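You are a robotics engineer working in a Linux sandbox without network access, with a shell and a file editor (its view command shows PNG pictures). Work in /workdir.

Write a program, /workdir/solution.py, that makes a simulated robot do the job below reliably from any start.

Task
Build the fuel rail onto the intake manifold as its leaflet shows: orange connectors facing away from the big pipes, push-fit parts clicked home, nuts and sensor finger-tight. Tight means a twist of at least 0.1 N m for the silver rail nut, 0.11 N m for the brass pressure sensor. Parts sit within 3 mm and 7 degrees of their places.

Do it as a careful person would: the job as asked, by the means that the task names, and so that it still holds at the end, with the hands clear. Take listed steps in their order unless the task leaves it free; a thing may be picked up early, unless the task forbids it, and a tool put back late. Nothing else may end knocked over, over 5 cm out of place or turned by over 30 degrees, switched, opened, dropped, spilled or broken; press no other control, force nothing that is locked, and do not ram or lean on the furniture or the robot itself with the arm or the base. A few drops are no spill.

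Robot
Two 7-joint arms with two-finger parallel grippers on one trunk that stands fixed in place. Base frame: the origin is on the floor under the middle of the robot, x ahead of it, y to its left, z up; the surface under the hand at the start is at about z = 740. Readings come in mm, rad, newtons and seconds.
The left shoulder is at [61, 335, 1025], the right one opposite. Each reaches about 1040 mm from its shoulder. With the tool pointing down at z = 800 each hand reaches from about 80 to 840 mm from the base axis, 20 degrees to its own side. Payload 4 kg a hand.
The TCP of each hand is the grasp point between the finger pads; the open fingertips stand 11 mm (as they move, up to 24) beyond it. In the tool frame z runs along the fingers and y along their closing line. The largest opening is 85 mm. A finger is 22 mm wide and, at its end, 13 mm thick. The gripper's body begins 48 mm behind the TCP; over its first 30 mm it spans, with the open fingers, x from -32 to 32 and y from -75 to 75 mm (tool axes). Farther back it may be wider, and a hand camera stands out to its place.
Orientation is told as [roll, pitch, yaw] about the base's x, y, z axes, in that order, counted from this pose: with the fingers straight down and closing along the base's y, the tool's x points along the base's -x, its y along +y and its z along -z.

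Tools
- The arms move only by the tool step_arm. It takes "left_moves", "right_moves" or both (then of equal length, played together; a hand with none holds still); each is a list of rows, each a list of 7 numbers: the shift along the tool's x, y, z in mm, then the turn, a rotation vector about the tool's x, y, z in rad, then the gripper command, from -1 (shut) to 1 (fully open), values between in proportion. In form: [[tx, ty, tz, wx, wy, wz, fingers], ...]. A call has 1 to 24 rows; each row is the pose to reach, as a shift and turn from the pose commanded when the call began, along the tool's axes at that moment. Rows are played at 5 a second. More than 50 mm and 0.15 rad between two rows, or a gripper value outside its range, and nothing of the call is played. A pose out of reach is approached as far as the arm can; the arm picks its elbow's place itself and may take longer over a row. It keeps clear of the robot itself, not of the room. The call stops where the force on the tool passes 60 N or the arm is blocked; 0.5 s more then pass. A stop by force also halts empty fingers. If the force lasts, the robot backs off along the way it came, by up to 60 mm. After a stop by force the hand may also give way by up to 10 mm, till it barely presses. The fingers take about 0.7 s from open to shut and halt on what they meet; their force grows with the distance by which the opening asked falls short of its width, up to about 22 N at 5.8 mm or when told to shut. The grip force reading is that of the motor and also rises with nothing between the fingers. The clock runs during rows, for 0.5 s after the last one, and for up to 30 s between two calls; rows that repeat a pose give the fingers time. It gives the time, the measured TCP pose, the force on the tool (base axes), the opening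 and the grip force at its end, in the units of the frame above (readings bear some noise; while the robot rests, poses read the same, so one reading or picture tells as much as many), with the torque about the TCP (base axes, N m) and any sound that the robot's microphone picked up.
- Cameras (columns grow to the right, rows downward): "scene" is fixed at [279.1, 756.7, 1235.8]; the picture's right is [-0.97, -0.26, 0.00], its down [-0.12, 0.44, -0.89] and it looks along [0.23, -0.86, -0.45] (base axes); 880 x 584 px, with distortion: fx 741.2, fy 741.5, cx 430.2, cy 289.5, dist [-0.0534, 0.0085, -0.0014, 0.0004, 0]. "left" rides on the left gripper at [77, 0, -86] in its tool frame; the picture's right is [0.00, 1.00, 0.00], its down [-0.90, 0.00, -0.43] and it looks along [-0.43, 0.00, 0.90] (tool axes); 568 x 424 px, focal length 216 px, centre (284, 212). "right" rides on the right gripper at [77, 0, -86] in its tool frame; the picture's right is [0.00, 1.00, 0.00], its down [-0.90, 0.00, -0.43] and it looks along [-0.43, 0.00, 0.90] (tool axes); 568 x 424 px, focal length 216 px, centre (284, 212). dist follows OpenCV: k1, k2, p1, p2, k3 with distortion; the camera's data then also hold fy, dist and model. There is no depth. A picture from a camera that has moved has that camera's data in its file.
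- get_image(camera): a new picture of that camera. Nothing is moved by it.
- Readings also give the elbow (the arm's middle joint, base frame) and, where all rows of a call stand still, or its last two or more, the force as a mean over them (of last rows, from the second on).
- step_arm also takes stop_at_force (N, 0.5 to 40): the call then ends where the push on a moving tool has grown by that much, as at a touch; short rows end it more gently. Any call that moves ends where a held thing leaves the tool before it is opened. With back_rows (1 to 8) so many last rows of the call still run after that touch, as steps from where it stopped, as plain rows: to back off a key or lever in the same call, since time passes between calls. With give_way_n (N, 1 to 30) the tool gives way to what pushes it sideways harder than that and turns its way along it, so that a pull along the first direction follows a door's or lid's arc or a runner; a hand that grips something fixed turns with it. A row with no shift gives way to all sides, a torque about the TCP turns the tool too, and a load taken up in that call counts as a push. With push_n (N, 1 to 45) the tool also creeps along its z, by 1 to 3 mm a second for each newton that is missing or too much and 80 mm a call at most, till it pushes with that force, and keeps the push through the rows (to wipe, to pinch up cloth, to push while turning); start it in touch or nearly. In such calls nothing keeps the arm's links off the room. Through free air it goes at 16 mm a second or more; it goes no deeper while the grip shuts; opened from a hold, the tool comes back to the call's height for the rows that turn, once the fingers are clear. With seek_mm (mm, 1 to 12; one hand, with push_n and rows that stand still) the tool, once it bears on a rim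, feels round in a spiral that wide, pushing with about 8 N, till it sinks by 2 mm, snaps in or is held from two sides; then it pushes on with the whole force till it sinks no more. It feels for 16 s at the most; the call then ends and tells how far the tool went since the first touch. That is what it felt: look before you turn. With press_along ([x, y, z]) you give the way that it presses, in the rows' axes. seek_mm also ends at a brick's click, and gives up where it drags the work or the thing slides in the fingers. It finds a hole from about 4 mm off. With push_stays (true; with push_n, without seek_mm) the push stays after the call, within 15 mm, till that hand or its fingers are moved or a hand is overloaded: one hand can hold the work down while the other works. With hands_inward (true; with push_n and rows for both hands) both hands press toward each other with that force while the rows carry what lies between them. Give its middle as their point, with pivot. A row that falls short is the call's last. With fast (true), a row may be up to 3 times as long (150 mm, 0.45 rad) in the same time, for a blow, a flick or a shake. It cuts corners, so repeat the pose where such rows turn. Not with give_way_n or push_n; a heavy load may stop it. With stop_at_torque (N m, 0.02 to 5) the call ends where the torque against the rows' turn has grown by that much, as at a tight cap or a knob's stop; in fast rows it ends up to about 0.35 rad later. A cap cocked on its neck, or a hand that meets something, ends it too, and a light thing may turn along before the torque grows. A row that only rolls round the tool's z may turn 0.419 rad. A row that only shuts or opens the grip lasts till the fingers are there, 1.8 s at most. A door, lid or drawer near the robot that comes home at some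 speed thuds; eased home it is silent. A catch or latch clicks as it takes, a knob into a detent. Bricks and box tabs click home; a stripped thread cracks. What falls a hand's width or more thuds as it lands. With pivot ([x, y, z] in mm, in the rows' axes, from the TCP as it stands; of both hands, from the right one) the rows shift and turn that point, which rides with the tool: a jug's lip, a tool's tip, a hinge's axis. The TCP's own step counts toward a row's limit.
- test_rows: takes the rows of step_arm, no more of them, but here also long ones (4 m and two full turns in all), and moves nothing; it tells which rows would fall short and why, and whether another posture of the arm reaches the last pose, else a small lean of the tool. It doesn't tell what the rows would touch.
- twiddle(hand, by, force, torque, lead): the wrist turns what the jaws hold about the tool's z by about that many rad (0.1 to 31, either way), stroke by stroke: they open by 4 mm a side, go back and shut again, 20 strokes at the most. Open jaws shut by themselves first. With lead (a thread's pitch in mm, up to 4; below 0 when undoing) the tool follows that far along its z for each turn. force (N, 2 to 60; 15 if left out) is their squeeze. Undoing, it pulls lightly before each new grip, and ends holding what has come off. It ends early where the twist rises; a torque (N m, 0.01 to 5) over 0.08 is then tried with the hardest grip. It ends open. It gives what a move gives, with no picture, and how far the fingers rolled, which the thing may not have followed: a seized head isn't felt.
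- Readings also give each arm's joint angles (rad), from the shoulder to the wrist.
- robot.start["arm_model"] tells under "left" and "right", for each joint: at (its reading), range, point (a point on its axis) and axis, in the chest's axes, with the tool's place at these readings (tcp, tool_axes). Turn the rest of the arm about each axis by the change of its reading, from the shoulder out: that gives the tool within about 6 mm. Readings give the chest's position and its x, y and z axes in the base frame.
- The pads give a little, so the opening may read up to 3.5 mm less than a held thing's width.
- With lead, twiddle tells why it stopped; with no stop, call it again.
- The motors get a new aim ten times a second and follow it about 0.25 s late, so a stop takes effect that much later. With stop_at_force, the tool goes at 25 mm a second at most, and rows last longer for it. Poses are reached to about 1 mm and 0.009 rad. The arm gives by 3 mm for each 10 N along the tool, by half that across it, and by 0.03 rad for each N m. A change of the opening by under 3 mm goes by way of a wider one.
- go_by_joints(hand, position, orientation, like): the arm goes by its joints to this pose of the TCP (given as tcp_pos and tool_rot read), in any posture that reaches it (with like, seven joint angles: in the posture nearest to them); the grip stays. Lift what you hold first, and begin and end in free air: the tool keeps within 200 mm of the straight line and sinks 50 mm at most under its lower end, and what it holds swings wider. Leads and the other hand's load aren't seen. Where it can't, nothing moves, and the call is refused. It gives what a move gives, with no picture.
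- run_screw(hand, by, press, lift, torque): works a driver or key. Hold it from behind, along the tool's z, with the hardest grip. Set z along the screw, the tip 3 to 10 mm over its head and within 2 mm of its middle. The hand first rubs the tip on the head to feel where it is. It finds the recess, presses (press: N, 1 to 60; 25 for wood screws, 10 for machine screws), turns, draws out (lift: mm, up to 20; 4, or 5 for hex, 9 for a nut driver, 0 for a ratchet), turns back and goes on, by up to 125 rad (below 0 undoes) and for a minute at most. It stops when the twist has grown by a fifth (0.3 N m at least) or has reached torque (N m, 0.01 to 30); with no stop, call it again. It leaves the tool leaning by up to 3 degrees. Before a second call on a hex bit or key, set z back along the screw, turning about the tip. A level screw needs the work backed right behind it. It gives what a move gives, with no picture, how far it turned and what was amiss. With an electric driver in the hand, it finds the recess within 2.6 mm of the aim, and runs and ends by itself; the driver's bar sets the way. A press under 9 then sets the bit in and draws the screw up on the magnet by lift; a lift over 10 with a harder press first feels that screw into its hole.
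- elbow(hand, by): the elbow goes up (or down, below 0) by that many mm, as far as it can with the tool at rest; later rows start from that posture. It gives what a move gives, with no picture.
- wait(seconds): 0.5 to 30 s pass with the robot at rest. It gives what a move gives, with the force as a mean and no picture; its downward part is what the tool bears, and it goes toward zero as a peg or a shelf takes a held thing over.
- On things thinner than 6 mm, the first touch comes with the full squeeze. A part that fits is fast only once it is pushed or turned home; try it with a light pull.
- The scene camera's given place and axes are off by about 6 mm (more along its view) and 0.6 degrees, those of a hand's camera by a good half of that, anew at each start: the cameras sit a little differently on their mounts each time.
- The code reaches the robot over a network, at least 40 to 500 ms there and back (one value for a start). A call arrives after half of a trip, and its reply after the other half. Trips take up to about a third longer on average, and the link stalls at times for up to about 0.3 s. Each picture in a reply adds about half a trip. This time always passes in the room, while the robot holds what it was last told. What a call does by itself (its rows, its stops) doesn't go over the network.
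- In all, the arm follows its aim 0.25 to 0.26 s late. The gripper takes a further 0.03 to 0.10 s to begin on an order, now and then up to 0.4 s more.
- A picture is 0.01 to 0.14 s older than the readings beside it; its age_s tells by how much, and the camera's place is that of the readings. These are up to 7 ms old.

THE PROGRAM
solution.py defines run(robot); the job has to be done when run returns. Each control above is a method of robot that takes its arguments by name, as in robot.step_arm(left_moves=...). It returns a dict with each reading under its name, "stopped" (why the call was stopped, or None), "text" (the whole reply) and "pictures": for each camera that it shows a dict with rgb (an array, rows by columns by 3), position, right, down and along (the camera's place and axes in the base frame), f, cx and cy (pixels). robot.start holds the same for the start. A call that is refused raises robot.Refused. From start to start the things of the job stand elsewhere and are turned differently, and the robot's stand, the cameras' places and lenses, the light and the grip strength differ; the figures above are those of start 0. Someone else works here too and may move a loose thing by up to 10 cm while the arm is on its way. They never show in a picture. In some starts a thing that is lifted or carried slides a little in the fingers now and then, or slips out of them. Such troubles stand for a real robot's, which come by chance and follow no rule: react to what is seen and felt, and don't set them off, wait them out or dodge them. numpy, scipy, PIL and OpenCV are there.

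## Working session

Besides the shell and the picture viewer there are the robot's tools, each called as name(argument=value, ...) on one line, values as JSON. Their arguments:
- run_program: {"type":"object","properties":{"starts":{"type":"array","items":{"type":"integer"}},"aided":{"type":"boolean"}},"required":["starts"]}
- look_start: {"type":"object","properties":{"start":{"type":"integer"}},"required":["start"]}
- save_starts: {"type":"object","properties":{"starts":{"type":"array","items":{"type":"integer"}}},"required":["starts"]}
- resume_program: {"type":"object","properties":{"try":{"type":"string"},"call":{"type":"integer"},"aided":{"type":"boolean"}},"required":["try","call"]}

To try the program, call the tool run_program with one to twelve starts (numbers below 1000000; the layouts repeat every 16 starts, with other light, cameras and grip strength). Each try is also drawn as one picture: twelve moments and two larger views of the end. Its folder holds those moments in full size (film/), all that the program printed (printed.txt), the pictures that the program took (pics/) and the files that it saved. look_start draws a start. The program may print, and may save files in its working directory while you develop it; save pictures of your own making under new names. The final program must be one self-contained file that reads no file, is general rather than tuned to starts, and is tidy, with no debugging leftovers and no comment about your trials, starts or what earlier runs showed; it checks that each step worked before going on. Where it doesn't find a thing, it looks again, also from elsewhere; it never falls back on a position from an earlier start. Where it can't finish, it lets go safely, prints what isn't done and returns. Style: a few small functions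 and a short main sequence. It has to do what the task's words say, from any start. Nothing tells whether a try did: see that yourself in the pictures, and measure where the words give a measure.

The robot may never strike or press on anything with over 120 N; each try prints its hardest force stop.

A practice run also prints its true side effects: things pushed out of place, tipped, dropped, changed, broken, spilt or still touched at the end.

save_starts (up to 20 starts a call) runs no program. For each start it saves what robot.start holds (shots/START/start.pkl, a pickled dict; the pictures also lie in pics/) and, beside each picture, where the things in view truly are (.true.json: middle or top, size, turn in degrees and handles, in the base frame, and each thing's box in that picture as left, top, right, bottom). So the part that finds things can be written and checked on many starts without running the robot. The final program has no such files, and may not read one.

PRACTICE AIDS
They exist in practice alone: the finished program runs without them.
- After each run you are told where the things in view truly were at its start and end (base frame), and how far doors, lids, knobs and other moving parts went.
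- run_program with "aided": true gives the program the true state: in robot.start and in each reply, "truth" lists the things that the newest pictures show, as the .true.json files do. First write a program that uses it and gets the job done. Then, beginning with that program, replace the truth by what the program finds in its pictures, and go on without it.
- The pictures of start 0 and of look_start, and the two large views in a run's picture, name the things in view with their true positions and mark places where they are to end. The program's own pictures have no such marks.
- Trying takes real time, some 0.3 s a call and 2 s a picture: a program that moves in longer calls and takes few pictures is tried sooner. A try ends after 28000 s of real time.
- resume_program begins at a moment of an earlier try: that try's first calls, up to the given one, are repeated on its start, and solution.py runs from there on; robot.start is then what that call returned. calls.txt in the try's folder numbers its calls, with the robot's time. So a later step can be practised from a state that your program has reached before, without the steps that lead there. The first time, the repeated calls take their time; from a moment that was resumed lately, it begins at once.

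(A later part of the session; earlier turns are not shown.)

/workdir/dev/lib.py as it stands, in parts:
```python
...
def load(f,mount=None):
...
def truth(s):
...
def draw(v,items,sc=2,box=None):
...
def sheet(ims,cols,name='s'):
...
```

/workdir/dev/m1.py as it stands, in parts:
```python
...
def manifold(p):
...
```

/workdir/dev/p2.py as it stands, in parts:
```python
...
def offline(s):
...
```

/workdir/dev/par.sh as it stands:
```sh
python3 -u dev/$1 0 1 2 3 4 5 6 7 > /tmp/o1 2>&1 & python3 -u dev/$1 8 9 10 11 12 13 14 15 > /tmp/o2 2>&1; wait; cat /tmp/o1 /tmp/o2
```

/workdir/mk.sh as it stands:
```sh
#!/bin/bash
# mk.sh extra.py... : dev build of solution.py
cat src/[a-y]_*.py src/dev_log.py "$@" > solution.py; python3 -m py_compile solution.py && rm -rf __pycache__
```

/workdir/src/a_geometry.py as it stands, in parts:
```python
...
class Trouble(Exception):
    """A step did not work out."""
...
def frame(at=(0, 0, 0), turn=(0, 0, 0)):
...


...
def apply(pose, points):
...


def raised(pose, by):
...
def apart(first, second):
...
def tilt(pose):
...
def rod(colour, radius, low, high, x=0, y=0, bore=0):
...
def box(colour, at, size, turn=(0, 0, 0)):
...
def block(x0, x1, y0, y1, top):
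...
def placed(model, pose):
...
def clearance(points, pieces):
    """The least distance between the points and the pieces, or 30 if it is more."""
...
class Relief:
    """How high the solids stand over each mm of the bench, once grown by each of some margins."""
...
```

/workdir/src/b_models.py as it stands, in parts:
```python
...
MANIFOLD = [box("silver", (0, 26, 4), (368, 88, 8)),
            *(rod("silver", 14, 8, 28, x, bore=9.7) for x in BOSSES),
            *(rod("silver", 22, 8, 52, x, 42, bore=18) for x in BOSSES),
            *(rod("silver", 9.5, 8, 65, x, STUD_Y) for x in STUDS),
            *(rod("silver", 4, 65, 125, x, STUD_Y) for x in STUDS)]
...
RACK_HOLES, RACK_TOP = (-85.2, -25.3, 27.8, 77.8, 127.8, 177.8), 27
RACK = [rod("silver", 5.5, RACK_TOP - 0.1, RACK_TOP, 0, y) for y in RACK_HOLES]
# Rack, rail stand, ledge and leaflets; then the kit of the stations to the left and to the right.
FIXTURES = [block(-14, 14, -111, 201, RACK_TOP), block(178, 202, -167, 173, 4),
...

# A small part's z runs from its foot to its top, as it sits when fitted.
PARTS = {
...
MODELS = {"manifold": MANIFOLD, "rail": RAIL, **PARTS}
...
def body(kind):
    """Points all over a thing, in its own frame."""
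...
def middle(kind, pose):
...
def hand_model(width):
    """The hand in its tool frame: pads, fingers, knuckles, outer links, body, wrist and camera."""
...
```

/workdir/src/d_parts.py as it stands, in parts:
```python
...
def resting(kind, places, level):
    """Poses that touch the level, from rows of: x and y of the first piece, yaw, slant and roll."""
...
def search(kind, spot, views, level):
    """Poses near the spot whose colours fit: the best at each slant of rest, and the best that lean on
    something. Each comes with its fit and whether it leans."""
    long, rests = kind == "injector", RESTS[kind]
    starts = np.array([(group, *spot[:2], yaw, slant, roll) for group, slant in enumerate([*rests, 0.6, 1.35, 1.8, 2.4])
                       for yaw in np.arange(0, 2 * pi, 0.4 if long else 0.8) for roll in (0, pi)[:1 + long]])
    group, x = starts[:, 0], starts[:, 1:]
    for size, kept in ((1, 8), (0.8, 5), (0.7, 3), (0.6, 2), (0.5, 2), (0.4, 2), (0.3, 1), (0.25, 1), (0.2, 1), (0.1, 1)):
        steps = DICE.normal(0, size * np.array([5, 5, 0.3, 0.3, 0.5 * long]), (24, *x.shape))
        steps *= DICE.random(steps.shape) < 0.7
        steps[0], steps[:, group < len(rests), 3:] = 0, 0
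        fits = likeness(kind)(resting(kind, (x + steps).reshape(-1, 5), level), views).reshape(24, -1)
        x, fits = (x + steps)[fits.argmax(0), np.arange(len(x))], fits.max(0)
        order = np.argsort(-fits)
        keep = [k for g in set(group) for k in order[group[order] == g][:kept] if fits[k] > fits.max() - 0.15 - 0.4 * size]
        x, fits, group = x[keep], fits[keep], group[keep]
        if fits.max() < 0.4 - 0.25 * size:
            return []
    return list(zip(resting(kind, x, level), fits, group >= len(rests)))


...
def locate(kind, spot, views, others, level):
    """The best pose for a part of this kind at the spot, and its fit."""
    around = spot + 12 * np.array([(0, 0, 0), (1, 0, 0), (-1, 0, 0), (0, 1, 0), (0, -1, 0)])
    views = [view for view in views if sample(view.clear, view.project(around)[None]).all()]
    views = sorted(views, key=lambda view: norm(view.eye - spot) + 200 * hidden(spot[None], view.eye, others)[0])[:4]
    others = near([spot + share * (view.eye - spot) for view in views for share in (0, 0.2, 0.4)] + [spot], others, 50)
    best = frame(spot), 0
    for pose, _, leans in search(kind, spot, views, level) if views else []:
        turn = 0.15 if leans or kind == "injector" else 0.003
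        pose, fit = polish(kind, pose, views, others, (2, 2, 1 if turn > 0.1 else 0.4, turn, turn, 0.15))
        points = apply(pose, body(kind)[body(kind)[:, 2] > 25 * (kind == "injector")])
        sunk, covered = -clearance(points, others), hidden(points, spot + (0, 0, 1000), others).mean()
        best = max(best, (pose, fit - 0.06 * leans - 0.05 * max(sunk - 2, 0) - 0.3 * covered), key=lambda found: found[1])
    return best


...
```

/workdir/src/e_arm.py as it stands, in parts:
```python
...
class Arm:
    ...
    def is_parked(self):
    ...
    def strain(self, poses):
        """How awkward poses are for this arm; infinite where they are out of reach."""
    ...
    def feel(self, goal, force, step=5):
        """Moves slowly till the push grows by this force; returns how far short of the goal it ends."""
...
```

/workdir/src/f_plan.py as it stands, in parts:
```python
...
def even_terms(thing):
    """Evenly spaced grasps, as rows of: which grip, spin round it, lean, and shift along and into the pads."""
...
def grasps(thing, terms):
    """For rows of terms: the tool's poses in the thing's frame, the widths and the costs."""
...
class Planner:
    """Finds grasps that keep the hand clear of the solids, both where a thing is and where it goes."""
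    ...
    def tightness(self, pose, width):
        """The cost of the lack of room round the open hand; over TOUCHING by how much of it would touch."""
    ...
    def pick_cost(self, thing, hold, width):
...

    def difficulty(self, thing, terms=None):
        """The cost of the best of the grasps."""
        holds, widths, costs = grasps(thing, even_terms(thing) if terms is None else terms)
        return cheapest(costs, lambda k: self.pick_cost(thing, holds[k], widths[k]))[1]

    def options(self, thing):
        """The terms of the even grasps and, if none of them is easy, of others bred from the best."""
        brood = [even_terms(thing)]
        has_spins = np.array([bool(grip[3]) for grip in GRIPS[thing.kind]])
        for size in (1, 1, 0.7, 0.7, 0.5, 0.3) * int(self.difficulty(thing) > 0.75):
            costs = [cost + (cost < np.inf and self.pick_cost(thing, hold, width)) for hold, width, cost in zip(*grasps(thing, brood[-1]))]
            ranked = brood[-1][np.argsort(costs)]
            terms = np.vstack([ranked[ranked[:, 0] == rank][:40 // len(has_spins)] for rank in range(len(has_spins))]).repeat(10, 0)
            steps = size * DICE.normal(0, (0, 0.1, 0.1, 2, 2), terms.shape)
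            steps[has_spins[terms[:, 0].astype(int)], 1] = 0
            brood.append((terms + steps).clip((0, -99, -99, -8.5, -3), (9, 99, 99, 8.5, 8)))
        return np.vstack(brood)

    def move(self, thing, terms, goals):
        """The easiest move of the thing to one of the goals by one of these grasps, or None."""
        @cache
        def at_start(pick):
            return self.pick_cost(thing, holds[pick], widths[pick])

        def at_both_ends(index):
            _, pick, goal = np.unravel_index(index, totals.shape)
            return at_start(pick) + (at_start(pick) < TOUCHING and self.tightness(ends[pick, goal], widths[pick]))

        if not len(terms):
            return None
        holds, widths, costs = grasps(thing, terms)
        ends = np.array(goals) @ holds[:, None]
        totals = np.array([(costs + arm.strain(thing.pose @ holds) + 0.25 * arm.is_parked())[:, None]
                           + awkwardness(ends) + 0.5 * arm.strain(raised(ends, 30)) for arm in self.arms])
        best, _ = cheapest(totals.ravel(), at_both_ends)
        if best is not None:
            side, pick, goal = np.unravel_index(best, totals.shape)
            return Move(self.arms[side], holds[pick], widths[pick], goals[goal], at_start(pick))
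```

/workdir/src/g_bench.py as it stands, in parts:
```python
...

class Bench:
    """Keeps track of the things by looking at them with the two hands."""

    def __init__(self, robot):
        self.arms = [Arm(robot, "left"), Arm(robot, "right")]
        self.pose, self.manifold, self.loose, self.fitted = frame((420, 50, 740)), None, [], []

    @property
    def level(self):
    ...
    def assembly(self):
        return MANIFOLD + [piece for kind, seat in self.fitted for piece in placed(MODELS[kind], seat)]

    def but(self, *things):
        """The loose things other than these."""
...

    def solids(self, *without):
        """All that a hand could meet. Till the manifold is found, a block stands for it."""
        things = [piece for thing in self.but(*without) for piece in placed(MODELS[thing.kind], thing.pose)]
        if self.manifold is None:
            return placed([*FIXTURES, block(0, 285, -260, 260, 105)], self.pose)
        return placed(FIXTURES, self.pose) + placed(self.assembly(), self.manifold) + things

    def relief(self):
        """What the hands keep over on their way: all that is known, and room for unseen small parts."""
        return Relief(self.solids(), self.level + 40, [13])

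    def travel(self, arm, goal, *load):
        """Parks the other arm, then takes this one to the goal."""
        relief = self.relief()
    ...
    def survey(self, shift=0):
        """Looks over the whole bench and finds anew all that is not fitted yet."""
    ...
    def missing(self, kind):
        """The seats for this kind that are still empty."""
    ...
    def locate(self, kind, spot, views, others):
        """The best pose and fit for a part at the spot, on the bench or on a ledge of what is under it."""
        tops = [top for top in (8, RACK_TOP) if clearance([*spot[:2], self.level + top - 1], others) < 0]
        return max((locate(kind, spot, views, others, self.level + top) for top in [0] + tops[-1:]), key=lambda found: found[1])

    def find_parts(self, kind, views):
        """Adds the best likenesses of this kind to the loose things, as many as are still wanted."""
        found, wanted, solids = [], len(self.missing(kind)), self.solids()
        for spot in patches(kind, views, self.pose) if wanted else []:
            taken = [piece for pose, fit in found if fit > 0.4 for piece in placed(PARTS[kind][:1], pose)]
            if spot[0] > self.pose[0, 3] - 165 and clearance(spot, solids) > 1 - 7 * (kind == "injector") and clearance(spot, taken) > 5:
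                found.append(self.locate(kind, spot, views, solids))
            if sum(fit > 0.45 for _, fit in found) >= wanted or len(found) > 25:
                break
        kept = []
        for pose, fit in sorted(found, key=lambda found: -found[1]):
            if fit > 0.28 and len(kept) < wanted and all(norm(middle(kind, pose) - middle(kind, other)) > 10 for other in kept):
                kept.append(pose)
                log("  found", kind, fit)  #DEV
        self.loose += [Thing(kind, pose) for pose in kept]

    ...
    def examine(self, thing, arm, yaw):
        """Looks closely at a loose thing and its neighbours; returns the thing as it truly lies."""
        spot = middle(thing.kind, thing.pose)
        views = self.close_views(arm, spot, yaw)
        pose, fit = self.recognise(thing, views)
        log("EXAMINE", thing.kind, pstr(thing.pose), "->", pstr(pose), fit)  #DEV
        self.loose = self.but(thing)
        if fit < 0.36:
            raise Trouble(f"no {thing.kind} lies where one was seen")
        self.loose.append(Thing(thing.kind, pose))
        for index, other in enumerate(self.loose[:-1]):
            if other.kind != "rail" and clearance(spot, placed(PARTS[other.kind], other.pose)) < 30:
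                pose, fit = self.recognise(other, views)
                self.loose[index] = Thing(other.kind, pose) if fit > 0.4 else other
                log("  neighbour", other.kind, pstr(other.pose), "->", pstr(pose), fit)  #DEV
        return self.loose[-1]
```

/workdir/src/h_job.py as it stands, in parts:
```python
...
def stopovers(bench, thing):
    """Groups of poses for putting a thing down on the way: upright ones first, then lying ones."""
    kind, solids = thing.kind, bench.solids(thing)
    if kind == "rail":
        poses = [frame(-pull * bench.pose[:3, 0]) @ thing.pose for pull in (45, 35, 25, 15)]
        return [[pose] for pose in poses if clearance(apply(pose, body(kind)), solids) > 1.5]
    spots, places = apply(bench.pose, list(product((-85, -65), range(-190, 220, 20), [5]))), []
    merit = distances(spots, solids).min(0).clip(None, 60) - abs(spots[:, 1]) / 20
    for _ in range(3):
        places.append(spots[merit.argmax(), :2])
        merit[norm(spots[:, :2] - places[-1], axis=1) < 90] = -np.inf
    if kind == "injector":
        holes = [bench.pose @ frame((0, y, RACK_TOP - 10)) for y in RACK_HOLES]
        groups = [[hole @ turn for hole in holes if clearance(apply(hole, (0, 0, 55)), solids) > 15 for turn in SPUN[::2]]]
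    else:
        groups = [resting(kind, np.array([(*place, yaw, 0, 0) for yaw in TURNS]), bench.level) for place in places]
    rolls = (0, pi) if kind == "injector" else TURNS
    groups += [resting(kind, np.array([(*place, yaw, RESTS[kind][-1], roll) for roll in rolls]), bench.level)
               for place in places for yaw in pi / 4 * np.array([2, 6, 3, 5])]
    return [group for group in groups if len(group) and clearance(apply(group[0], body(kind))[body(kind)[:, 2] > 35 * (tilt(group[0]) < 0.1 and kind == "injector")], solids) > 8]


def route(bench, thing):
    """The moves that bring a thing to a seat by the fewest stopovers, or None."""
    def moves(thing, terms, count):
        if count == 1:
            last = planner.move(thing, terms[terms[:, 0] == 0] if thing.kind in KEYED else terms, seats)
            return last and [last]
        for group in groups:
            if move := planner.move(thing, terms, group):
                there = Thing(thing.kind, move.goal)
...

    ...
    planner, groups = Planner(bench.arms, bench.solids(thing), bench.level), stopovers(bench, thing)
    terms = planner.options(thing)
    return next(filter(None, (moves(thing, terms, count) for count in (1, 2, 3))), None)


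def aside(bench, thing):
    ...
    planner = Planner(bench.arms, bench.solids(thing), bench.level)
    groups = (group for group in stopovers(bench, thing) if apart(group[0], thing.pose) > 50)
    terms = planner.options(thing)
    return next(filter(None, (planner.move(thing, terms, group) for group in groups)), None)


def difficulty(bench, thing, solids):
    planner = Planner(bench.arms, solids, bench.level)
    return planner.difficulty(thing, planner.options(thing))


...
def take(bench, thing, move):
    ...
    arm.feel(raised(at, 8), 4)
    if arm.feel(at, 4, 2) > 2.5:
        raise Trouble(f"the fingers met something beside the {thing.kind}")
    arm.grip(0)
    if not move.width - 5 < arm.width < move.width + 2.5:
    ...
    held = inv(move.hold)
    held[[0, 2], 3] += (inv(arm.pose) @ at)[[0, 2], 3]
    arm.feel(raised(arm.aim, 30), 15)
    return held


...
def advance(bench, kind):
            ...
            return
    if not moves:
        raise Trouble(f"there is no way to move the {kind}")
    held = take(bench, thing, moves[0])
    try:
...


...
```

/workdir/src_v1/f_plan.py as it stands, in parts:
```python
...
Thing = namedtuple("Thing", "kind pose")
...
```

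View /workdir/pics/s.png

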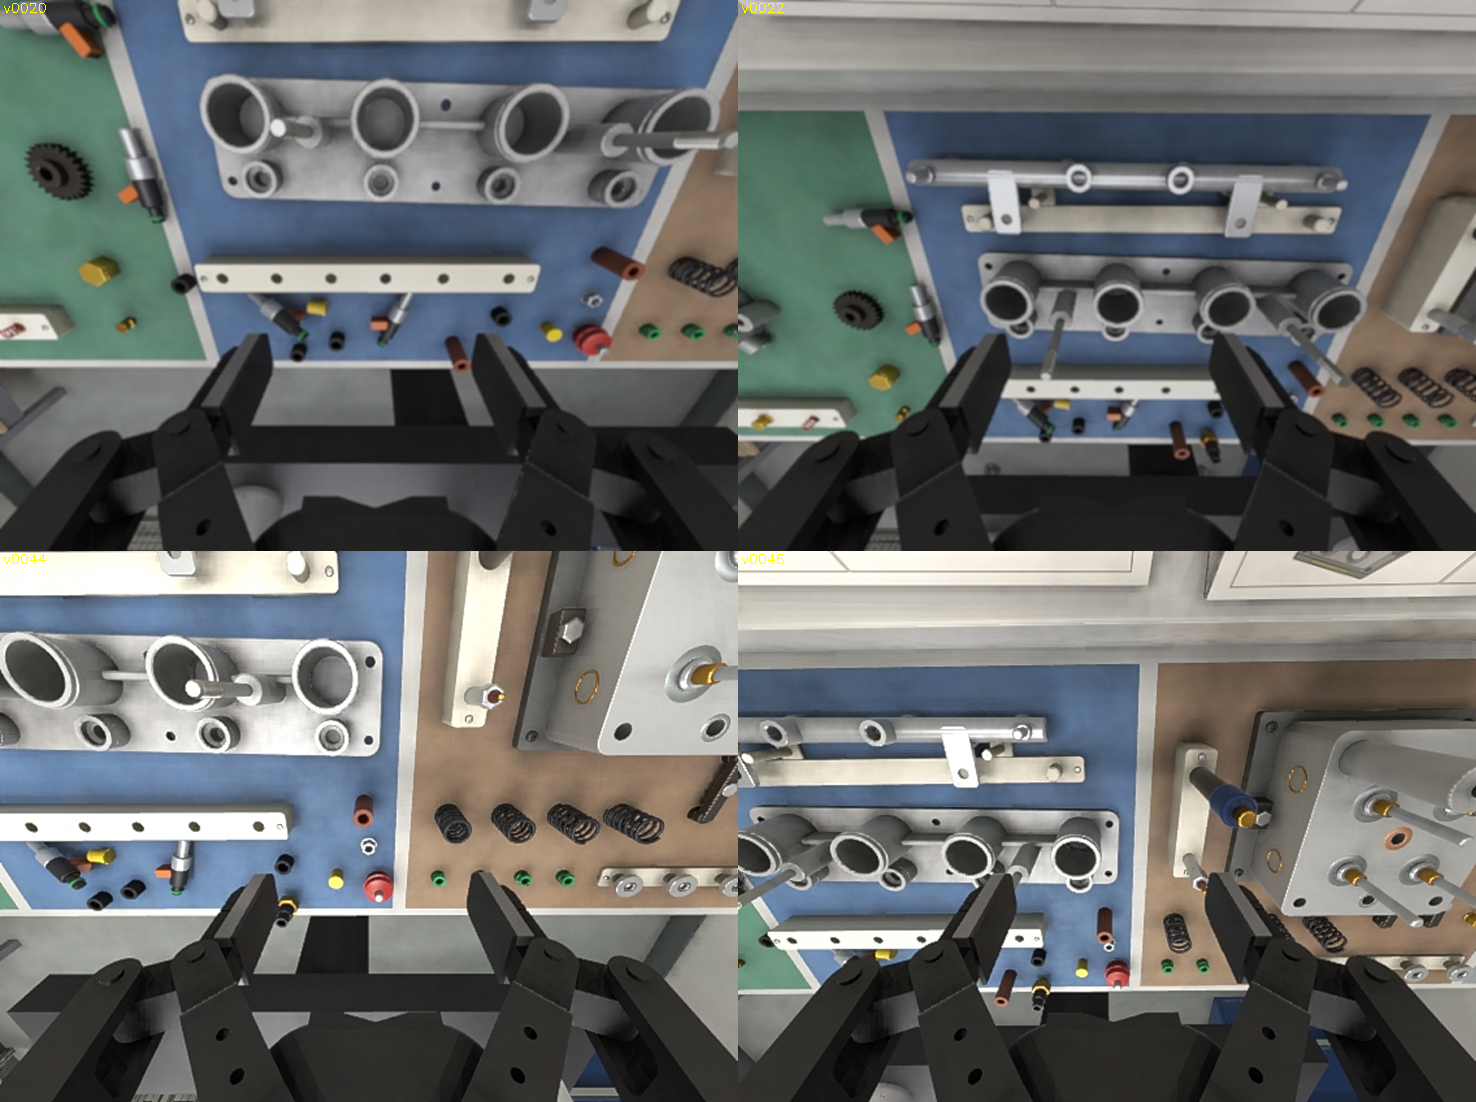

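```bash
cd /workdir; cat > dev/p5.py <<'E'
exec(open('/workdir/dev/p2.py').read().split('FITS=[]')[0])
vs,B=survey(4)
for t in truth(4):
    if 'nut' in t['name']: print(t['name'],apply(inv(B),t['centre']).round())
F=pickle.load(open('dev/found4.pkl','rb')); print(str(F)[:100]); print(open('dev/b1.py').read()[:1500])
c=apply(B,(220,0,0))
sheet([draw(vs[k],[],2.5,(apply(B,(230,y,0)),110)) for k,y in ((8,100),(9,100),(8,-60),(19,-60))],2)
E
python3 dev/p5.py
```

```text
silver rail nut [ -33. -188.    6.]
(array([[  1. ,   0. ,   0. , 484.3],
       [  0. ,   1. ,   0. , 100.1],
       [  0. ,   0. ,   1
exec(open('/workdir/dev/lib.py').read())
# benchmark locate() from true spots. b1.py kinds|all starts...
BIG=pickle.load(open('/workdir/dev/big.pkl','rb'))
NAME={'injector grommet':'grommet','rail spacer':'spacer','brass pressure sensor':'sensor','red pulse damper':'damper','fuel injector':'injector','silver rail nut':'nut','yellow dust cap':'cap'}
F={}
for s in map(int,sys.argv[2:]):
    vs,bench=survey(s); m,r=BIG[s]; big=placed(MANIFOLD,m)+placed(RAIL,r)+placed(FIXTURES,bench); P={}
    for t in truth(s):
        kind=NAME.get(t['name'])
        if not kind or sys.argv[1]!='all' and kind[:3] not in sys.argv[1]: continue
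        if kind not in P: P[kind]=np.array(list(patches(kind,vs[6:12]+vs[17:],bench)))
        c=np.array(t['centre']); d=norm(P[kind][:,:2]-c[:2],axis=1); k=np.flatnonzero(d<(28 if kind=='injector' else 12))
        if not len(k): print(s,kind,'NO PATCH',c-bench[:3,3]); continue
        t0=time.time(); p,f=locate(kind,P[kind][k[0]],vs,big,bench[2,3]); e=apply(p,(body(kind).min(0)+body(kind).max(0))/2)-c
        dt=abs(np.degrees(tilt(p))-t['tilt']); dt=min(dt,abs(180-np.degrees(tilt(p))-t['tilt'])) if kind in('spacer','grommet') else dt
        F.setdefault(kind,[]).append((f,time.time()-t0))
        if norm(e)>2 or dt>6 or f<.4: print(s,kind,(c-bench[:3,3])[:2].round(),'k',k[0],'fit %.2f e %.1f %.1f tilt %.0f/%d'%(f,norm(e[:2]),e[2],np.degrees(tilt(p)),t['tilt']))
print({k:np.mean(v,0).round(2).tolist() for k,v in F.items()})
```

View /workdir/pics/s.png

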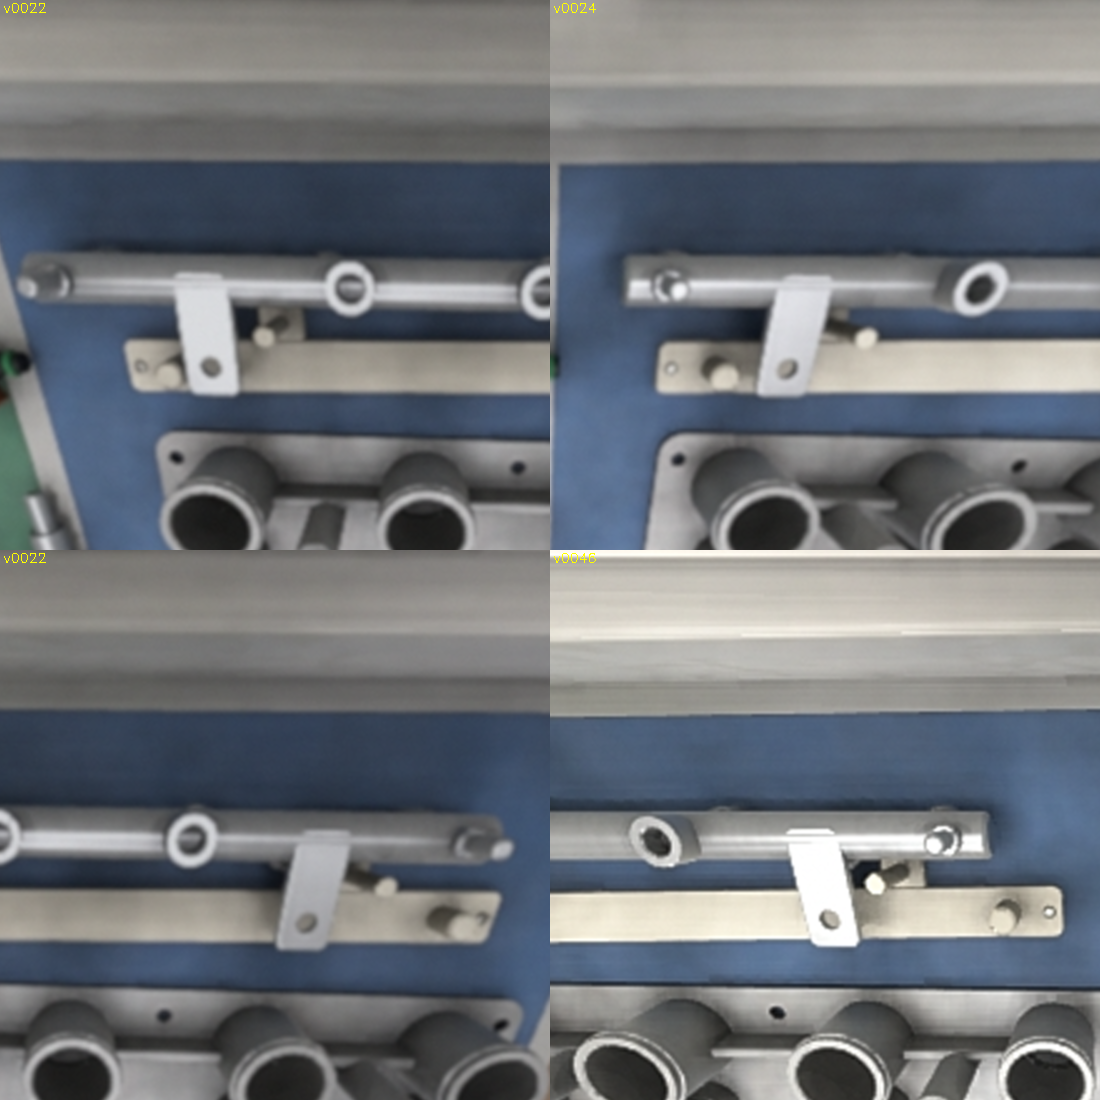

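```bash
cd /workdir; python3 - <<'E'
def sub(f,a,b):
    s=open(f).read(); assert s.count(a)==1,(f,a,s.count(a)); open(f,'w').write(s.replace(a,b))
f='src/b_models.py'
s=open(f).read()
i=s.index('# Rack, rail stand'); j=s.index("# A small part's z")
s=s[:i]+'''# Rack, rail stand, ledge and leaflets; then the stations to the left and right, and their small kit.
FIXTURES = [block(-14, 14, -111, 201, RACK_TOP), block(178, 202, -167, 173, 4),
            *(rod("", 6, 4, 24, 190, y) for y in (-141, 147)), *(rod("", 4, 4, 40, 210, y) for y in (-93, 99)),
            *(block(202, 218, y - 10, y + 10, 4) for y in (-93, 99)),
            block(285, 400, -700, 700, 81), box("", (420, 0, 220), (100, 1400, 400), (0, 0.4, 0)),
            block(-80, -49, 368, 600, 45), rod("", 55, 0, 55, 100, 450),
            block(88, 211, -280, -252, 35), rod("", 7, 35, 85, 110, -266), rod("", 10, 35, 132, 187, -266),
            block(66, 237, -520, -318, 10), block(78, 230, -500, -337, 79), block(137, 163, -337, -316, 36),
            block(100, 235, -480, -370, 210)]
KIT = [rod("", 23, 0, 14, 89, 305), rod("", 13, 0, 17, 0, 308), rod("", 6, 0, 20, -66, 308),
       *(rod("", 14, 0, 44, 2, y) for y in (-267, -320, -374)), *(rod("", 7, 0, 12, -74, y) for y in (-266, -312, -359))]

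'''+s[j:]
open(f,'w').write(s)
f='src/d_parts.py'
sub(f,'''    for pose, _, leans in search(kind, spot, views, level) if views else []:
''','''    plain = [(resting(kind, np.array([(*spot[:2], 0, 0, 0)]), level)[0], False)] * (kind != "injector")
    for pose, leans in plain + search(kind, spot, views, level) if views else []:
''')
sub(f,"return list(zip(resting(kind, x, level), fits, group >= len(rests)))","return list(zip(resting(kind, x, level), group >= len(rests)))")
sub(f,"Each comes with its fit and whether it leans.","Each comes with whether it leans.")
sub(f,'''    best = frame(spot), 0
''','''    best = frame(spot), 0
''')
sub(f,"fit - 0.06 * leans - 0.05","fit - 0.06 * leans - 0.04 * (tilt(pose) > 2.5) - 0.05")
f='src/g_bench.py'
sub(f,"        self.pose, self.manifold, self.loose, self.fitted = frame((420, 50, 740)), None, [], []","        self.pose, self.manifold, self.loose, self.fitted, self.snags = frame((420, 50, 740)), None, [], [], []")
s=open(f).read()
i=s.index('    def solids('); j=s.index('    def relief(')
s=s[:i]+'''    def solids(self, *without):
        """The things and the fixtures. Till the manifold is found, a block stands for it."""
        if self.manifold is None:
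            return placed([*FIXTURES, block(0, 285, -260, 260, 105)], self.pose)
        return placed(FIXTURES, self.pose) + placed(self.assembly(), self.manifold) + pieces_of(self.but(*without))

    def obstacles(self, *without):
        """The solids, the neighbours' kit where no part lies in its place, and what the fingers have met."""
        points = np.vstack([apply(pose, body(kind)) for kind, pose in self.loose] + [np.zeros(3)])
        kit = [piece for piece in placed(KIT, self.pose) if clearance(points, [piece]) > -3]
        return self.solids(*without) + kit + self.snags

'''+s[j:]
s=s.replace("Relief(self.solids(), self.level + 40, [13])","Relief(self.obstacles(), self.level + 40, [13])")
s=s.replace("return MANIFOLD + [piece for kind, seat in self.fitted for piece in placed(MODELS[kind], seat)]","return MANIFOLD + pieces_of(self.fitted)")
s=s.replace('''class Bench:''','''def pieces_of(things):
    return [piece for kind, pose in things for piece in placed(MODELS[kind], pose)]


def is_sure(kind, fit):
    """Whether a likeness is good enough; black and silver are common, so such parts need more."""
    return fit > (0.4 if kind in ("grommet", "nut") else 0.3)


class Bench:''')
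s=s.replace('''        return max((locate(kind, spot, views, others, self.level + top) for top in [0] + tops[-1:]), key=lambda found: found[1])
''','''        pose, fit = max((locate(kind, spot, views, others, self.level + top) for top in [0] + tops[-1:]), key=lambda found: found[1])
        return pose, fit - 0.15 * (clearance(middle(kind, pose), placed(KIT, self.pose)) < 0)
''')
s=s.replace("if fit > 0.28 and len(kept)","if is_sure(kind, fit) and len(kept)")
s=s.replace("if fit < 0.36:","if not is_sure(thing.kind, fit):")
s=s.replace("if sum(fit > 0.45 for _, fit in found)","if sum(is_sure(kind, fit - 0.12) for _, fit in found)")
open(f,'w').write(s)
f='src/h_job.py'
s=open(f).read()
s=s.replace("bench.solids(","bench.obstacles(")
s=s.replace('''    if arm.feel(at, 4, 2) > 2.5:
''','''    if arm.feel(at, 4, 2) > 2.5:
        bench.snags += placed(hand_model(arm.width)[:2], raised(arm.pose, -25))
''')
s=s.replace('''    arm.feel(raised(arm.aim, 30), 15)
    return held
''','''    if arm.feel(raised(arm.aim, 30), 15) < -8:
        raise Trouble(f"the {thing.kind} is stuck")
    bench.snags = []
    return held
''')
s=s.replace('''    if not moves:
        raise Trouble(f"there is no way''','''    if not moves:
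        bench.snags = []
        raise Trouble(f"there is no way''')
open(f,'w').write(s)
E
cat > dev/p4.py <<'E'
exec(open('/workdir/dev/p2.py').read().split('FITS=[]')[0])
B=offline(4)
for k in ('spacer','grommet','injector'): B.fitted+=[Thing(k,q) for q in B.missing(k)]
B.loose=[t for t in B.loose if t.kind=='rail']; t=B.loose[0]
P=Planner(B.arms,B.solids(t),B.level); T=P.options(t); H,W,C=grasps(t,T)
seat=B.manifold@B.missing('rail')[0]
R=[(c+P.pick_cost(t,h,w),r.round(2),P.tightness(t.pose@h,w),P.tightness(seat@h,w),[float(a.strain(t.pose@h)) for a in B.arms],[float(a.strain(seat@h)) for a in B.arms]) for r,h,w,c in zip(T,H,W,C)]
for r in sorted(R,key=lambda r:r[0])[:8]: print(r)
print(len(stopovers(B,t)),route(B,t) is not None)
E
python3 dev/p4.py
```

```text
(np.float64(0.3010490815736167), array([1.  , 1.57, 0.  , 0.  , 0.  ]), 0, 0, [inf, inf], [0.05888502932171694, 0.3370730260578276])
(np.float64(0.30213335300587685), array([1.  , 7.59, 0.  , 0.  , 0.  ]), 0, 0, [inf, inf], [0.054064115321018624, 0.35584355932668366])
(np.float64(0.30213335300587735), array([1.  , 1.83, 0.  , 0.  , 0.  ]), 0, 0, [0.568894162873678, inf], [0.06918905687857732, 0.32378560634513204])
(np.float64(0.30314373313189874), array([1.  , 7.33, 0.  , 0.  , 0.  ]), 0, 0, [inf, inf], [0.05472631487648146, 0.380097206151699])
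(np.float64(0.3031437331319257), array([1.  , 2.09, 0.  , 0.  , 0.  ]), 0, 0, [0.5185500619217945, inf], [0.08497619799160044, 0.3159813001885987])
(np.float64(0.3040113662157478), array([1.  , 7.06, 0.  , 0.  , 0.  ]), 0, 0, [0.6038037195071047, inf], [0.06087162798810421, 0.4098339665328725])
(np.float64(0.3040113662157483), array([1.  , 2.35, 0.  , 0.  , 0.  ]), 0, 0, [0.47368907452610076, inf], [0.10624645266078561, 0.3136601075882277])
(np.float64(0.3040113662157483), array([1.  , 3.92, 0.  , 0.  , 0.  ]), 0, 0, [0.3196685348314329, inf], [0.3490133653552375, 0.41487833666537016])
0 False
```

```bash
cd /workdir; python3 - <<'E'
def sub(f,a,b):
    s=open(f).read(); assert s.count(a)==1,(f,a,s.count(a)); open(f,'w').write(s.replace(a,b))
f='src/f_plan.py'
sub(f,'''    def difficulty(self, thing, terms=None):
        """The cost of the best of the grasps."""
        holds, widths, costs = grasps(thing, even_terms(thing) if terms is None else terms)''','''    def difficulty(self, thing, terms):
        """The cost of the best of these grasps."""
        holds, widths, costs = grasps(thing, terms)''')
sub(f,'''        """The terms of the even grasps and, if none of them is easy, of others bred from the best."""
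        brood = [even_terms(thing)]
''','''        """Yields the terms of the even grasps if one of them is easy, then with others bred from the best."""
        brood = [even_terms(thing)]
        if self.difficulty(thing, brood[0]) < 0.75:
            yield brood[0]
''')
sub(f," * int(self.difficulty(thing) > 0.75):",":")
sub(f,"        return np.vstack(brood)","        yield np.vstack(brood)")
f='src/h_job.py'
sub(f,'''    terms = planner.options(thing)
    return next(filter(None, (moves(thing, terms, count) for count in (1, 2, 3))), None)''','''    return next(filter(None, (moves(thing, terms, count) for terms in planner.options(thing) for count in (1, 2, 3))), None)''')
sub(f,'''    groups = (group for group in stopovers(bench, thing) if apart(group[0], thing.pose) > 50)
    terms = planner.options(thing)
    return next(filter(None, (planner.move(thing, terms, group) for group in groups)), None)''','''    groups = [group for group in stopovers(bench, thing) if apart(group[0], thing.pose) > 50]
    return next(filter(None, (planner.move(thing, terms, group) for terms in planner.options(thing) for group in groups)), None)''')
sub(f,"planner.difficulty(thing, planner.options(thing))","planner.difficulty(thing, next(planner.options(thing)))")
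E
rm dev/w{0,4,10,13,2,7}.pkl; (bash dev/par.sh p2.py > /dev/null &) ; sleep 578; cat /tmp/o1 /tmp/o2
```

```text
S 0 44s 17 
    inj r17 0>3~; inj r17 30>60~; inj l76 19>17~; inj r17 30>60~; inj r17 29>60~; inj l17 45>45~; cap r16 15>15 80s
S 1 2s 17 
    ASIDE injector; inj l76 1>0~; spa l18 15>15; gro l18 36>15; inj l17 15>15; inj l17 30>60~; inj r17 1>3~; inj l17 30>60~; inj l17 44>45~; dam r34 29>25~; dam r34 35>45; sen l25 15>15; cap l16 29>60 44s
S 2 43s 17 inj0.47 sen0.44
    gro r18 15>15; inj l76 7>35~; inj r17 30>60~; inj l17 44>45~; inj l17 29>60~; inj l17 29>60~; rai l20 30>30; cap l16 4>4 87s
S 3 2s 17 
    inj l17 27>63 T1.5~; inj l10 1>1~; inj l17 45>45~; inj l17 44>45~; inj l17 0>0~; inj l17 0>2~; inj r17 30>60~; rai l20 15>16 43s
S 4 71s 16 inj0.40 sen0.49 spa0.44 cap0.45
    inj r17 33>36~; inj l76 2>0~; inj l12 45>45~; inj l17 29>60~; inj r17 30>60~; rai l20 11>11; NONE no nut is in sight []; dam l34 60>40~; dam l34 35>45; cap l16 33>60 T0.8 120s
S 5 2s 17 
    inj r76 2>0~; inj r17 30>60~; inj l17 29>60~; inj l17 45>45~; inj r17 1>3~; inj r17 30>60~; cap r16 23>23 40s
S 6 2s 17 
    inj l10 1>2~; inj r17 45>45~; inj l76 3>0~; inj r17 45>45~; inj l17 29>60~; inj r76 2>0~; inj r17 45>45~; dam r34 60>40~; dam r34 35>45; cap r16 23>20 45s
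S 7 65s 17 
    inj r12 44>45~; inj l76 7>7~; inj l17 45>45~; inj r17 29>60~; inj r17 44>45~; cap l16 15>15 99s
S 8 3s 17 
    gro l18 15>15; inj l17 44>45~; inj l17 29>60~; inj r76 2>0~; inj r17 45>45~; inj r17 1>4~; inj l17 30>60~; rai l20 15>15; nut l15 24>24; dam r34 10>10~; dam r34 20>60 55s
S 9 2s 17 
    ASIDE injector; inj r12 17>62~; inj l17 29>60~; inj r12 0>2~; inj r17 30>60~; inj l17 29>60~; dam r34 9>25~; dam r34 35>45; cap r16 15>15 45s
S 10 60s 17 
    ASIDE injector; inj r17 0>1~; inj l17 45>45~; inj l17 2>2~; inj l17 45>45~; inj l17 29>60~; inj r17 29>60~; nut r15 15>15; cap r16 15>15 109s
S 11 2s 17 
    inj l17 15>15; inj l17 0>1~; inj l12 45>45~; inj r17 1>3~; inj r17 30>60~; inj l17 1>2~; inj r17 30>60~; rai l20 15>16 33s
S 12 2s 17 
    gro r18 15>15; inj r76 5>0~; inj r17 45>45~; inj r76 14>15~; inj r17 45>45~; inj l76 13>15~; inj r17 45>45~; inj l17 48>45~; cap l16 15>15 40s
S 13 40s 17 
    spa l18 15>15; inj l17 29>60~; inj l17 0>2~; inj r17 30>60~; inj l17 29>60~; inj l17 29>60~; rai l20 0>1; sen r25 10>10~; sen r25 40>60; cap r16 1>1; cap r18 6>7~; cap r16 41>45 91s
S 14 2s 17 
    ASIDE nut; nut r15 0>0~; ASIDE injector; inj l17 30>60 T0.8~; inj l17 29>60~; inj l17 1>3~; inj r17 30>60~; inj l12 45>45~; cap r16 16>15 56s
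S 15 2s 17 
    ASIDE injector; inj l17 11>60~; inj l17 44>45~; inj l17 30>60~; inj r17 30>60~; rai r20 22>22~; rai r20 15>15 T1.5; cap r16 15>15 74s
```

```bash
cd /workdir; python3 - <<'E'
def sub(f,a,b):
    s=open(f).read(); assert s.count(a)==1,(f,a,s.count(a)); open(f,'w').write(s.replace(a,b))
f='src/h_job.py'
sub(f,'''    return next(filter(None, (moves(thing, terms, count) for terms in planner.options(thing) for count in (1, 2, 3))), None)''','''    routes = []
    for found in filter(None, (moves(thing, terms, count) for terms in planner.options(thing) for count in (1, 2, 3))):
        routes.append(found)
        if found[0].tightness < 0.5:
            break
    return min(routes, key=lambda found: found[0].tightness + 0.3 * len(found), default=None)''')
sub(f,"if move := planner.move(thing, terms, group):","if (count == 2 or tilt(group[0]) > 0.1) and (move := planner.move(thing, terms, group)):")
sub('src/f_plan.py',"0.25 * arm.is_parked()","0.1 * arm.is_parked()")
E
./mk.sh
```

```text
(no output)
```

run_program(starts=[0,7,11,12])

```text
start 0: the program ran to its end; ended at 1120 s after 465 calls; force stops 0; side effects: none; picture: runs/018_start0/film.png
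truly, at the start (base frame, mm): intake manifold middle [550.0, 1.0, 803.0], turned -90.0 degrees; fuel rail middle [643.0, 3.0, 778.0], turned -90.0 degrees; injector grommet middle [381.0, 195.0, 747.0], turned 130.0 degrees; injector grommet middle [358.0, -10.0, 747.0], turned -179.0 degrees; injector grommet middle [432.0, -204.0, 747.0], turned 174.0 degrees; injector grommet middle [435.0, 254.0, 747.0], turned 137.0 degrees; rail spacer middle [362.0, -83.0, 760.0], turned -148.0 degrees; rail spacer middle [480.0, -284.0, 760.0], turned -66.0 degrees; brass pressure sensor middle [330.0, -221.0, 760.0], turned 144.0 degrees; red pulse damper middle [368.0, 144.0, 757.0], turned -89.0 degrees; fuel injector middle [360.0, 92.0, 748.0], turned 178.0 degrees; fuel injector middle [495.0, 240.0, 748.0], turned -167.0 degrees; fuel injector middle [322.0, 183.0, 748.0], turned -150.0 degrees; fuel injector middle [699.0, 7.0, 748.0], turned 0.0 degrees; silver rail nut middle [381.0, -201.0, 745.0], turned 9.0 degrees; yellow dust cap middle [478.0, -6.0, 749.0], turned 65.0 degrees
truly, at the end (base frame, mm): intake manifold middle [550.0, 1.0, 803.0], turned -90.0 degrees; fuel rail middle [643.0, 3.0, 778.0], turned -90.0 degrees; injector grommet middle [525.0, -144.0, 768.0], turned 97.0 degrees; injector grommet middle [524.0, -48.0, 768.0], turned 139.0 degrees; injector grommet middle [522.0, 144.0, 768.0], turned 118.0 degrees; rail spacer middle [557.0, 96.0, 825.0], turned -127.0 degrees; rail spacer middle [558.0, -95.0, 825.0], turned -49.0 degrees; brass pressure sensor middle [330.0, -221.0, 760.0], turned 144.0 degrees; red pulse damper middle [368.0, 144.0, 757.0], turned -89.0 degrees; fuel injector middle [313.0, 86.0, 748.0], turned -178.0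 degrees; fuel injector middle [495.0, 240.0, 748.0], turned -166.0 degrees; fuel injector middle [516.0, 48.0, 792.0], turned -87.0 degrees; fuel injector middle [699.0, 7.0, 748.0], turned 0.0 degrees; silver rail nut middle [381.0, -201.0, 745.0], turned 9.0 degrees; yellow dust cap middle [478.0, -6.0, 749.0], turned 65.0 degrees; silver rail nut middle [512.0, -218.0, 745.0], turned -69.0 degrees
Stopped: the right hand did not get through: stopped in row 1 (right hand): the held thing left the tool; the commanded pose is now the measured one. Not fitted: injector, injector, injector, rail, nut, nut, damper, sensor, cap, cap

start 7: the program ran to its end; ended at 2059 s after 883 calls; force stops 0; side effects: none; picture: runs/018_start7/film.png
truly, at the start (base frame, mm): intake manifold middle [595.0, -34.0, 803.0], turned -92.0 degrees; fuel rail middle [693.0, -47.0, 778.0], turned -90.0 degrees; injector grommet middle [377.0, -110.0, 747.0], turned -55.0 degrees; injector grommet middle [381.0, -231.0, 747.0], turned 45.0 degrees; injector grommet middle [604.0, 177.0, 747.0], turned 169.0 degrees; injector grommet middle [513.0, -193.0, 747.0], turned -21.0 degrees; rail spacer middle [461.0, 17.0, 760.0], turned 141.0 degrees; rail spacer middle [376.0, -23.0, 760.0], turned 170.0 degrees; brass pressure sensor middle [378.0, 113.0, 760.0], turned -6.0 degrees; red pulse damper middle [436.0, -35.0, 757.0], turned -143.0 degrees; fuel injector middle [390.0, 14.0, 748.0], turned 74.0 degrees; fuel injector middle [444.0, -185.0, 748.0], turned -17.0 degrees; fuel injector middle [403.0, 239.0, 748.0], turned 44.0 degrees; fuel injector middle [414.0, 88.0, 751.0], turned 165.0 degrees; silver rail nut middle [379.0, 80.0, 745.0], turned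 75.0 degrees; yellow dust cap middle [439.0, -265.0, 749.0], turned -119.0 degrees
truly, at the end (base frame, mm): intake manifold middle [596.0, -34.0, 803.0], turned -92.0 degrees; fuel rail middle [693.0, -48.0, 778.0], turned -90.0 degrees; injector grommet middle [575.0, 111.0, 768.0], turned -56.0 degrees; injector grommet middle [565.0, -177.0, 768.0], turned 58.0 degrees; injector grommet middle [572.0, 15.0, 768.0], turned -120.0 degrees; injector grommet middle [568.0, -80.0, 768.0], turned -43.0 degrees; rail spacer middle [607.0, 63.0, 825.0], turned 121.0 degrees; rail spacer middle [600.0, -129.0, 825.0], turned 147.0 degrees; brass pressure sensor middle [378.0, 113.0, 760.0], turned -6.0 degrees; red pulse damper middle [400.0, -120.0, 757.0], turned -142.0 degrees; fuel injector middle [561.0, -80.0, 792.0], turned -93.0 degrees; fuel injector middle [567.0, 111.0, 792.0], turned -93.0 degrees; fuel injector middle [557.0, -177.0, 792.0], turned -92.0 degrees; fuel injector middle [564.0, 15.0, 792.0], turned -91.0 degrees; silver rail nut middle [379.0, 80.0, 745.0], turned 75.0 degrees; yellow dust cap middle [439.0, -265.0, 749.0], turned -119.0 degrees
Stopped: the right hand did not get through: out of reach. Not fitted: rail, nut, nut, damper, sensor, cap, cap

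start 11: the program ran to its end; ended at 731 s after 350 calls; force stops 0; side effects: none; picture: runs/018_start11/film.png
truly, at the start (base frame, mm): intake manifold middle [532.0, 102.0, 803.0], turned -90.0 degrees; fuel rail middle [686.0, 55.0, 766.0], turned -91.0 degrees; injector grommet middle [342.0, 257.0, 747.0], turned -100.0 degrees; injector grommet middle [633.0, 301.0, 747.0], turned 128.0 degrees; injector grommet middle [339.0, 25.0, 747.0], turned 175.0 degrees; injector grommet middle [349.0, 214.0, 747.0], turned 69.0 degrees; rail spacer middle [485.0, -124.0, 760.0], turned -134.0 degrees; rail spacer middle [596.0, -118.0, 760.0], turned 136.0 degrees; brass pressure sensor middle [406.0, 11.0, 760.0], turned -42.0 degrees; red pulse damper middle [407.0, -63.0, 757.0], turned -123.0 degrees; fuel injector middle [329.0, 126.0, 748.0], turned -127.0 degrees; fuel injector middle [414.0, 351.0, 748.0], turned -69.0 degrees; fuel injector middle [322.0, -47.0, 748.0], turned -66.0 degrees; fuel injector middle [457.0, 27.0, 782.0], turned -176.0 degrees; silver rail nut middle [391.0, -129.0, 745.0], turned -107.0 degrees; yellow dust cap middle [385.0, 60.0, 749.0], turned 39.0 degrees
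truly, at the end (base frame, mm): intake manifold middle [532.0, 102.0, 803.0], turned -90.0 degrees; fuel rail middle [686.0, 55.0, 766.0], turned -91.0 degrees; injector grommet middle [505.0, -41.0, 768.0], turned -130.0 degrees; injector grommet middle [505.0, 246.0, 768.0], turned 119.0 degrees; injector grommet middle [506.0, 54.0, 768.0], turned -174.0 degrees; injector grommet middle [506.0, 151.0, 768.0], turned 97.0 degrees; rail spacer middle [540.0, 198.0, 825.0], turned -97.0 degrees; rail spacer middle [541.0, 6.0, 825.0], turned 76.0 degrees; brass pressure sensor middle [374.0, 3.0, 751.0], turned -66.0 degrees; red pulse damper middle [420.0, -116.0, 756.0], turned 150.0 degrees; fuel injector middle [407.0, -23.0, 748.0], turned -110.0 degrees; fuel injector middle [398.0, -22.0, 764.0], turned 118.0 degrees; fuel injector middle [322.0, -47.0, 748.0], turned -66.0 degrees; fuel injector middle [499.0, 54.0, 792.0], turned -89.0 degrees; silver rail nut middle [391.0, -129.0, 745.0], turned -107.0 degrees; yellow dust cap middle [385.0, 60.0, 749.0], turned 39.0 degrees
Stopped: the right hand did not get through: out of reach. Not fitted: injector, injector, injector, rail, nut, nut, damper, sensor, cap, cap

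start 12: the program ran to its end; ended at 1124 s after 505 calls; force stops 0; side effects: none; picture: runs/018_start12/film.png
truly, at the start (base frame, mm): intake manifold middle [434.0, 86.0, 803.0], turned -90.0 degrees; fuel rail middle [543.0, 103.0, 778.0], turned -90.0 degrees; injector grommet middle [360.0, 154.0, 747.0], turned -92.0 degrees; injector grommet middle [276.0, 185.0, 747.0], turned -129.0 degrees; injector grommet middle [268.0, 141.0, 747.0], turned -123.0 degrees; injector grommet middle [239.0, 307.0, 747.0], turned -169.0 degrees; rail spacer middle [283.0, 229.0, 760.0], turned 84.0 degrees; rail spacer middle [303.0, -40.0, 760.0], turned 25.0 degrees; brass pressure sensor middle [344.0, -53.0, 760.0], turned 11.0 degrees; red pulse damper middle [224.0, -83.0, 757.0], turned 70.0 degrees; fuel injector middle [343.0, 336.0, 748.0], turned 38.0 degrees; fuel injector middle [429.0, 305.0, 749.0], turned -120.0 degrees; fuel injector middle [253.0, 349.0, 748.0], turned -63.0 degrees; fuel injector middle [209.0, 86.0, 748.0], turned -150.0 degrees; silver rail nut middle [257.0, -21.0, 745.0], turned -118.0 degrees; yellow dust cap middle [214.0, -181.0, 749.0], turned -48.0 degrees
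truly, at the end (base frame, mm): intake manifold middle [434.0, 86.0, 803.0], turned -90.0 degrees; fuel rail middle [543.0, 103.0, 778.0], turned -90.0 degrees; injector grommet middle [409.0, -58.0, 768.0], turned 99.0 degrees; injector grommet middle [409.0, 38.0, 768.0], turned 165.0 degrees; injector grommet middle [408.0, 229.0, 768.0], turned 147.0 degrees; injector grommet middle [409.0, 134.0, 768.0], turned 118.0 degrees; rail spacer middle [443.0, -10.0, 825.0], turned 55.0 degrees; rail spacer middle [442.0, 182.0, 825.0], turned 52.0 degrees; brass pressure sensor middle [344.0, -53.0, 760.0], turned 11.0 degrees; red pulse damper middle [224.0, -83.0, 757.0], turned 70.0 degrees; fuel injector middle [401.0, -58.0, 792.0], turned -89.0 degrees; fuel injector middle [429.0, 305.0, 749.0], turned -119.0 degrees; fuel injector middle [253.0, 349.0, 748.0], turned -63.0 degrees; fuel injector middle [401.0, 37.0, 792.0], turned -85.0 degrees; silver rail nut middle [257.0, -21.0, 745.0], turned -118.0 degrees; yellow dust cap middle [214.0, -181.0, 749.0], turned -48.0 degrees
Stopped: the right hand did not get through: out of reach. Not fitted: injector, injector, rail, nut, nut, damper, sensor, cap, cap
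```

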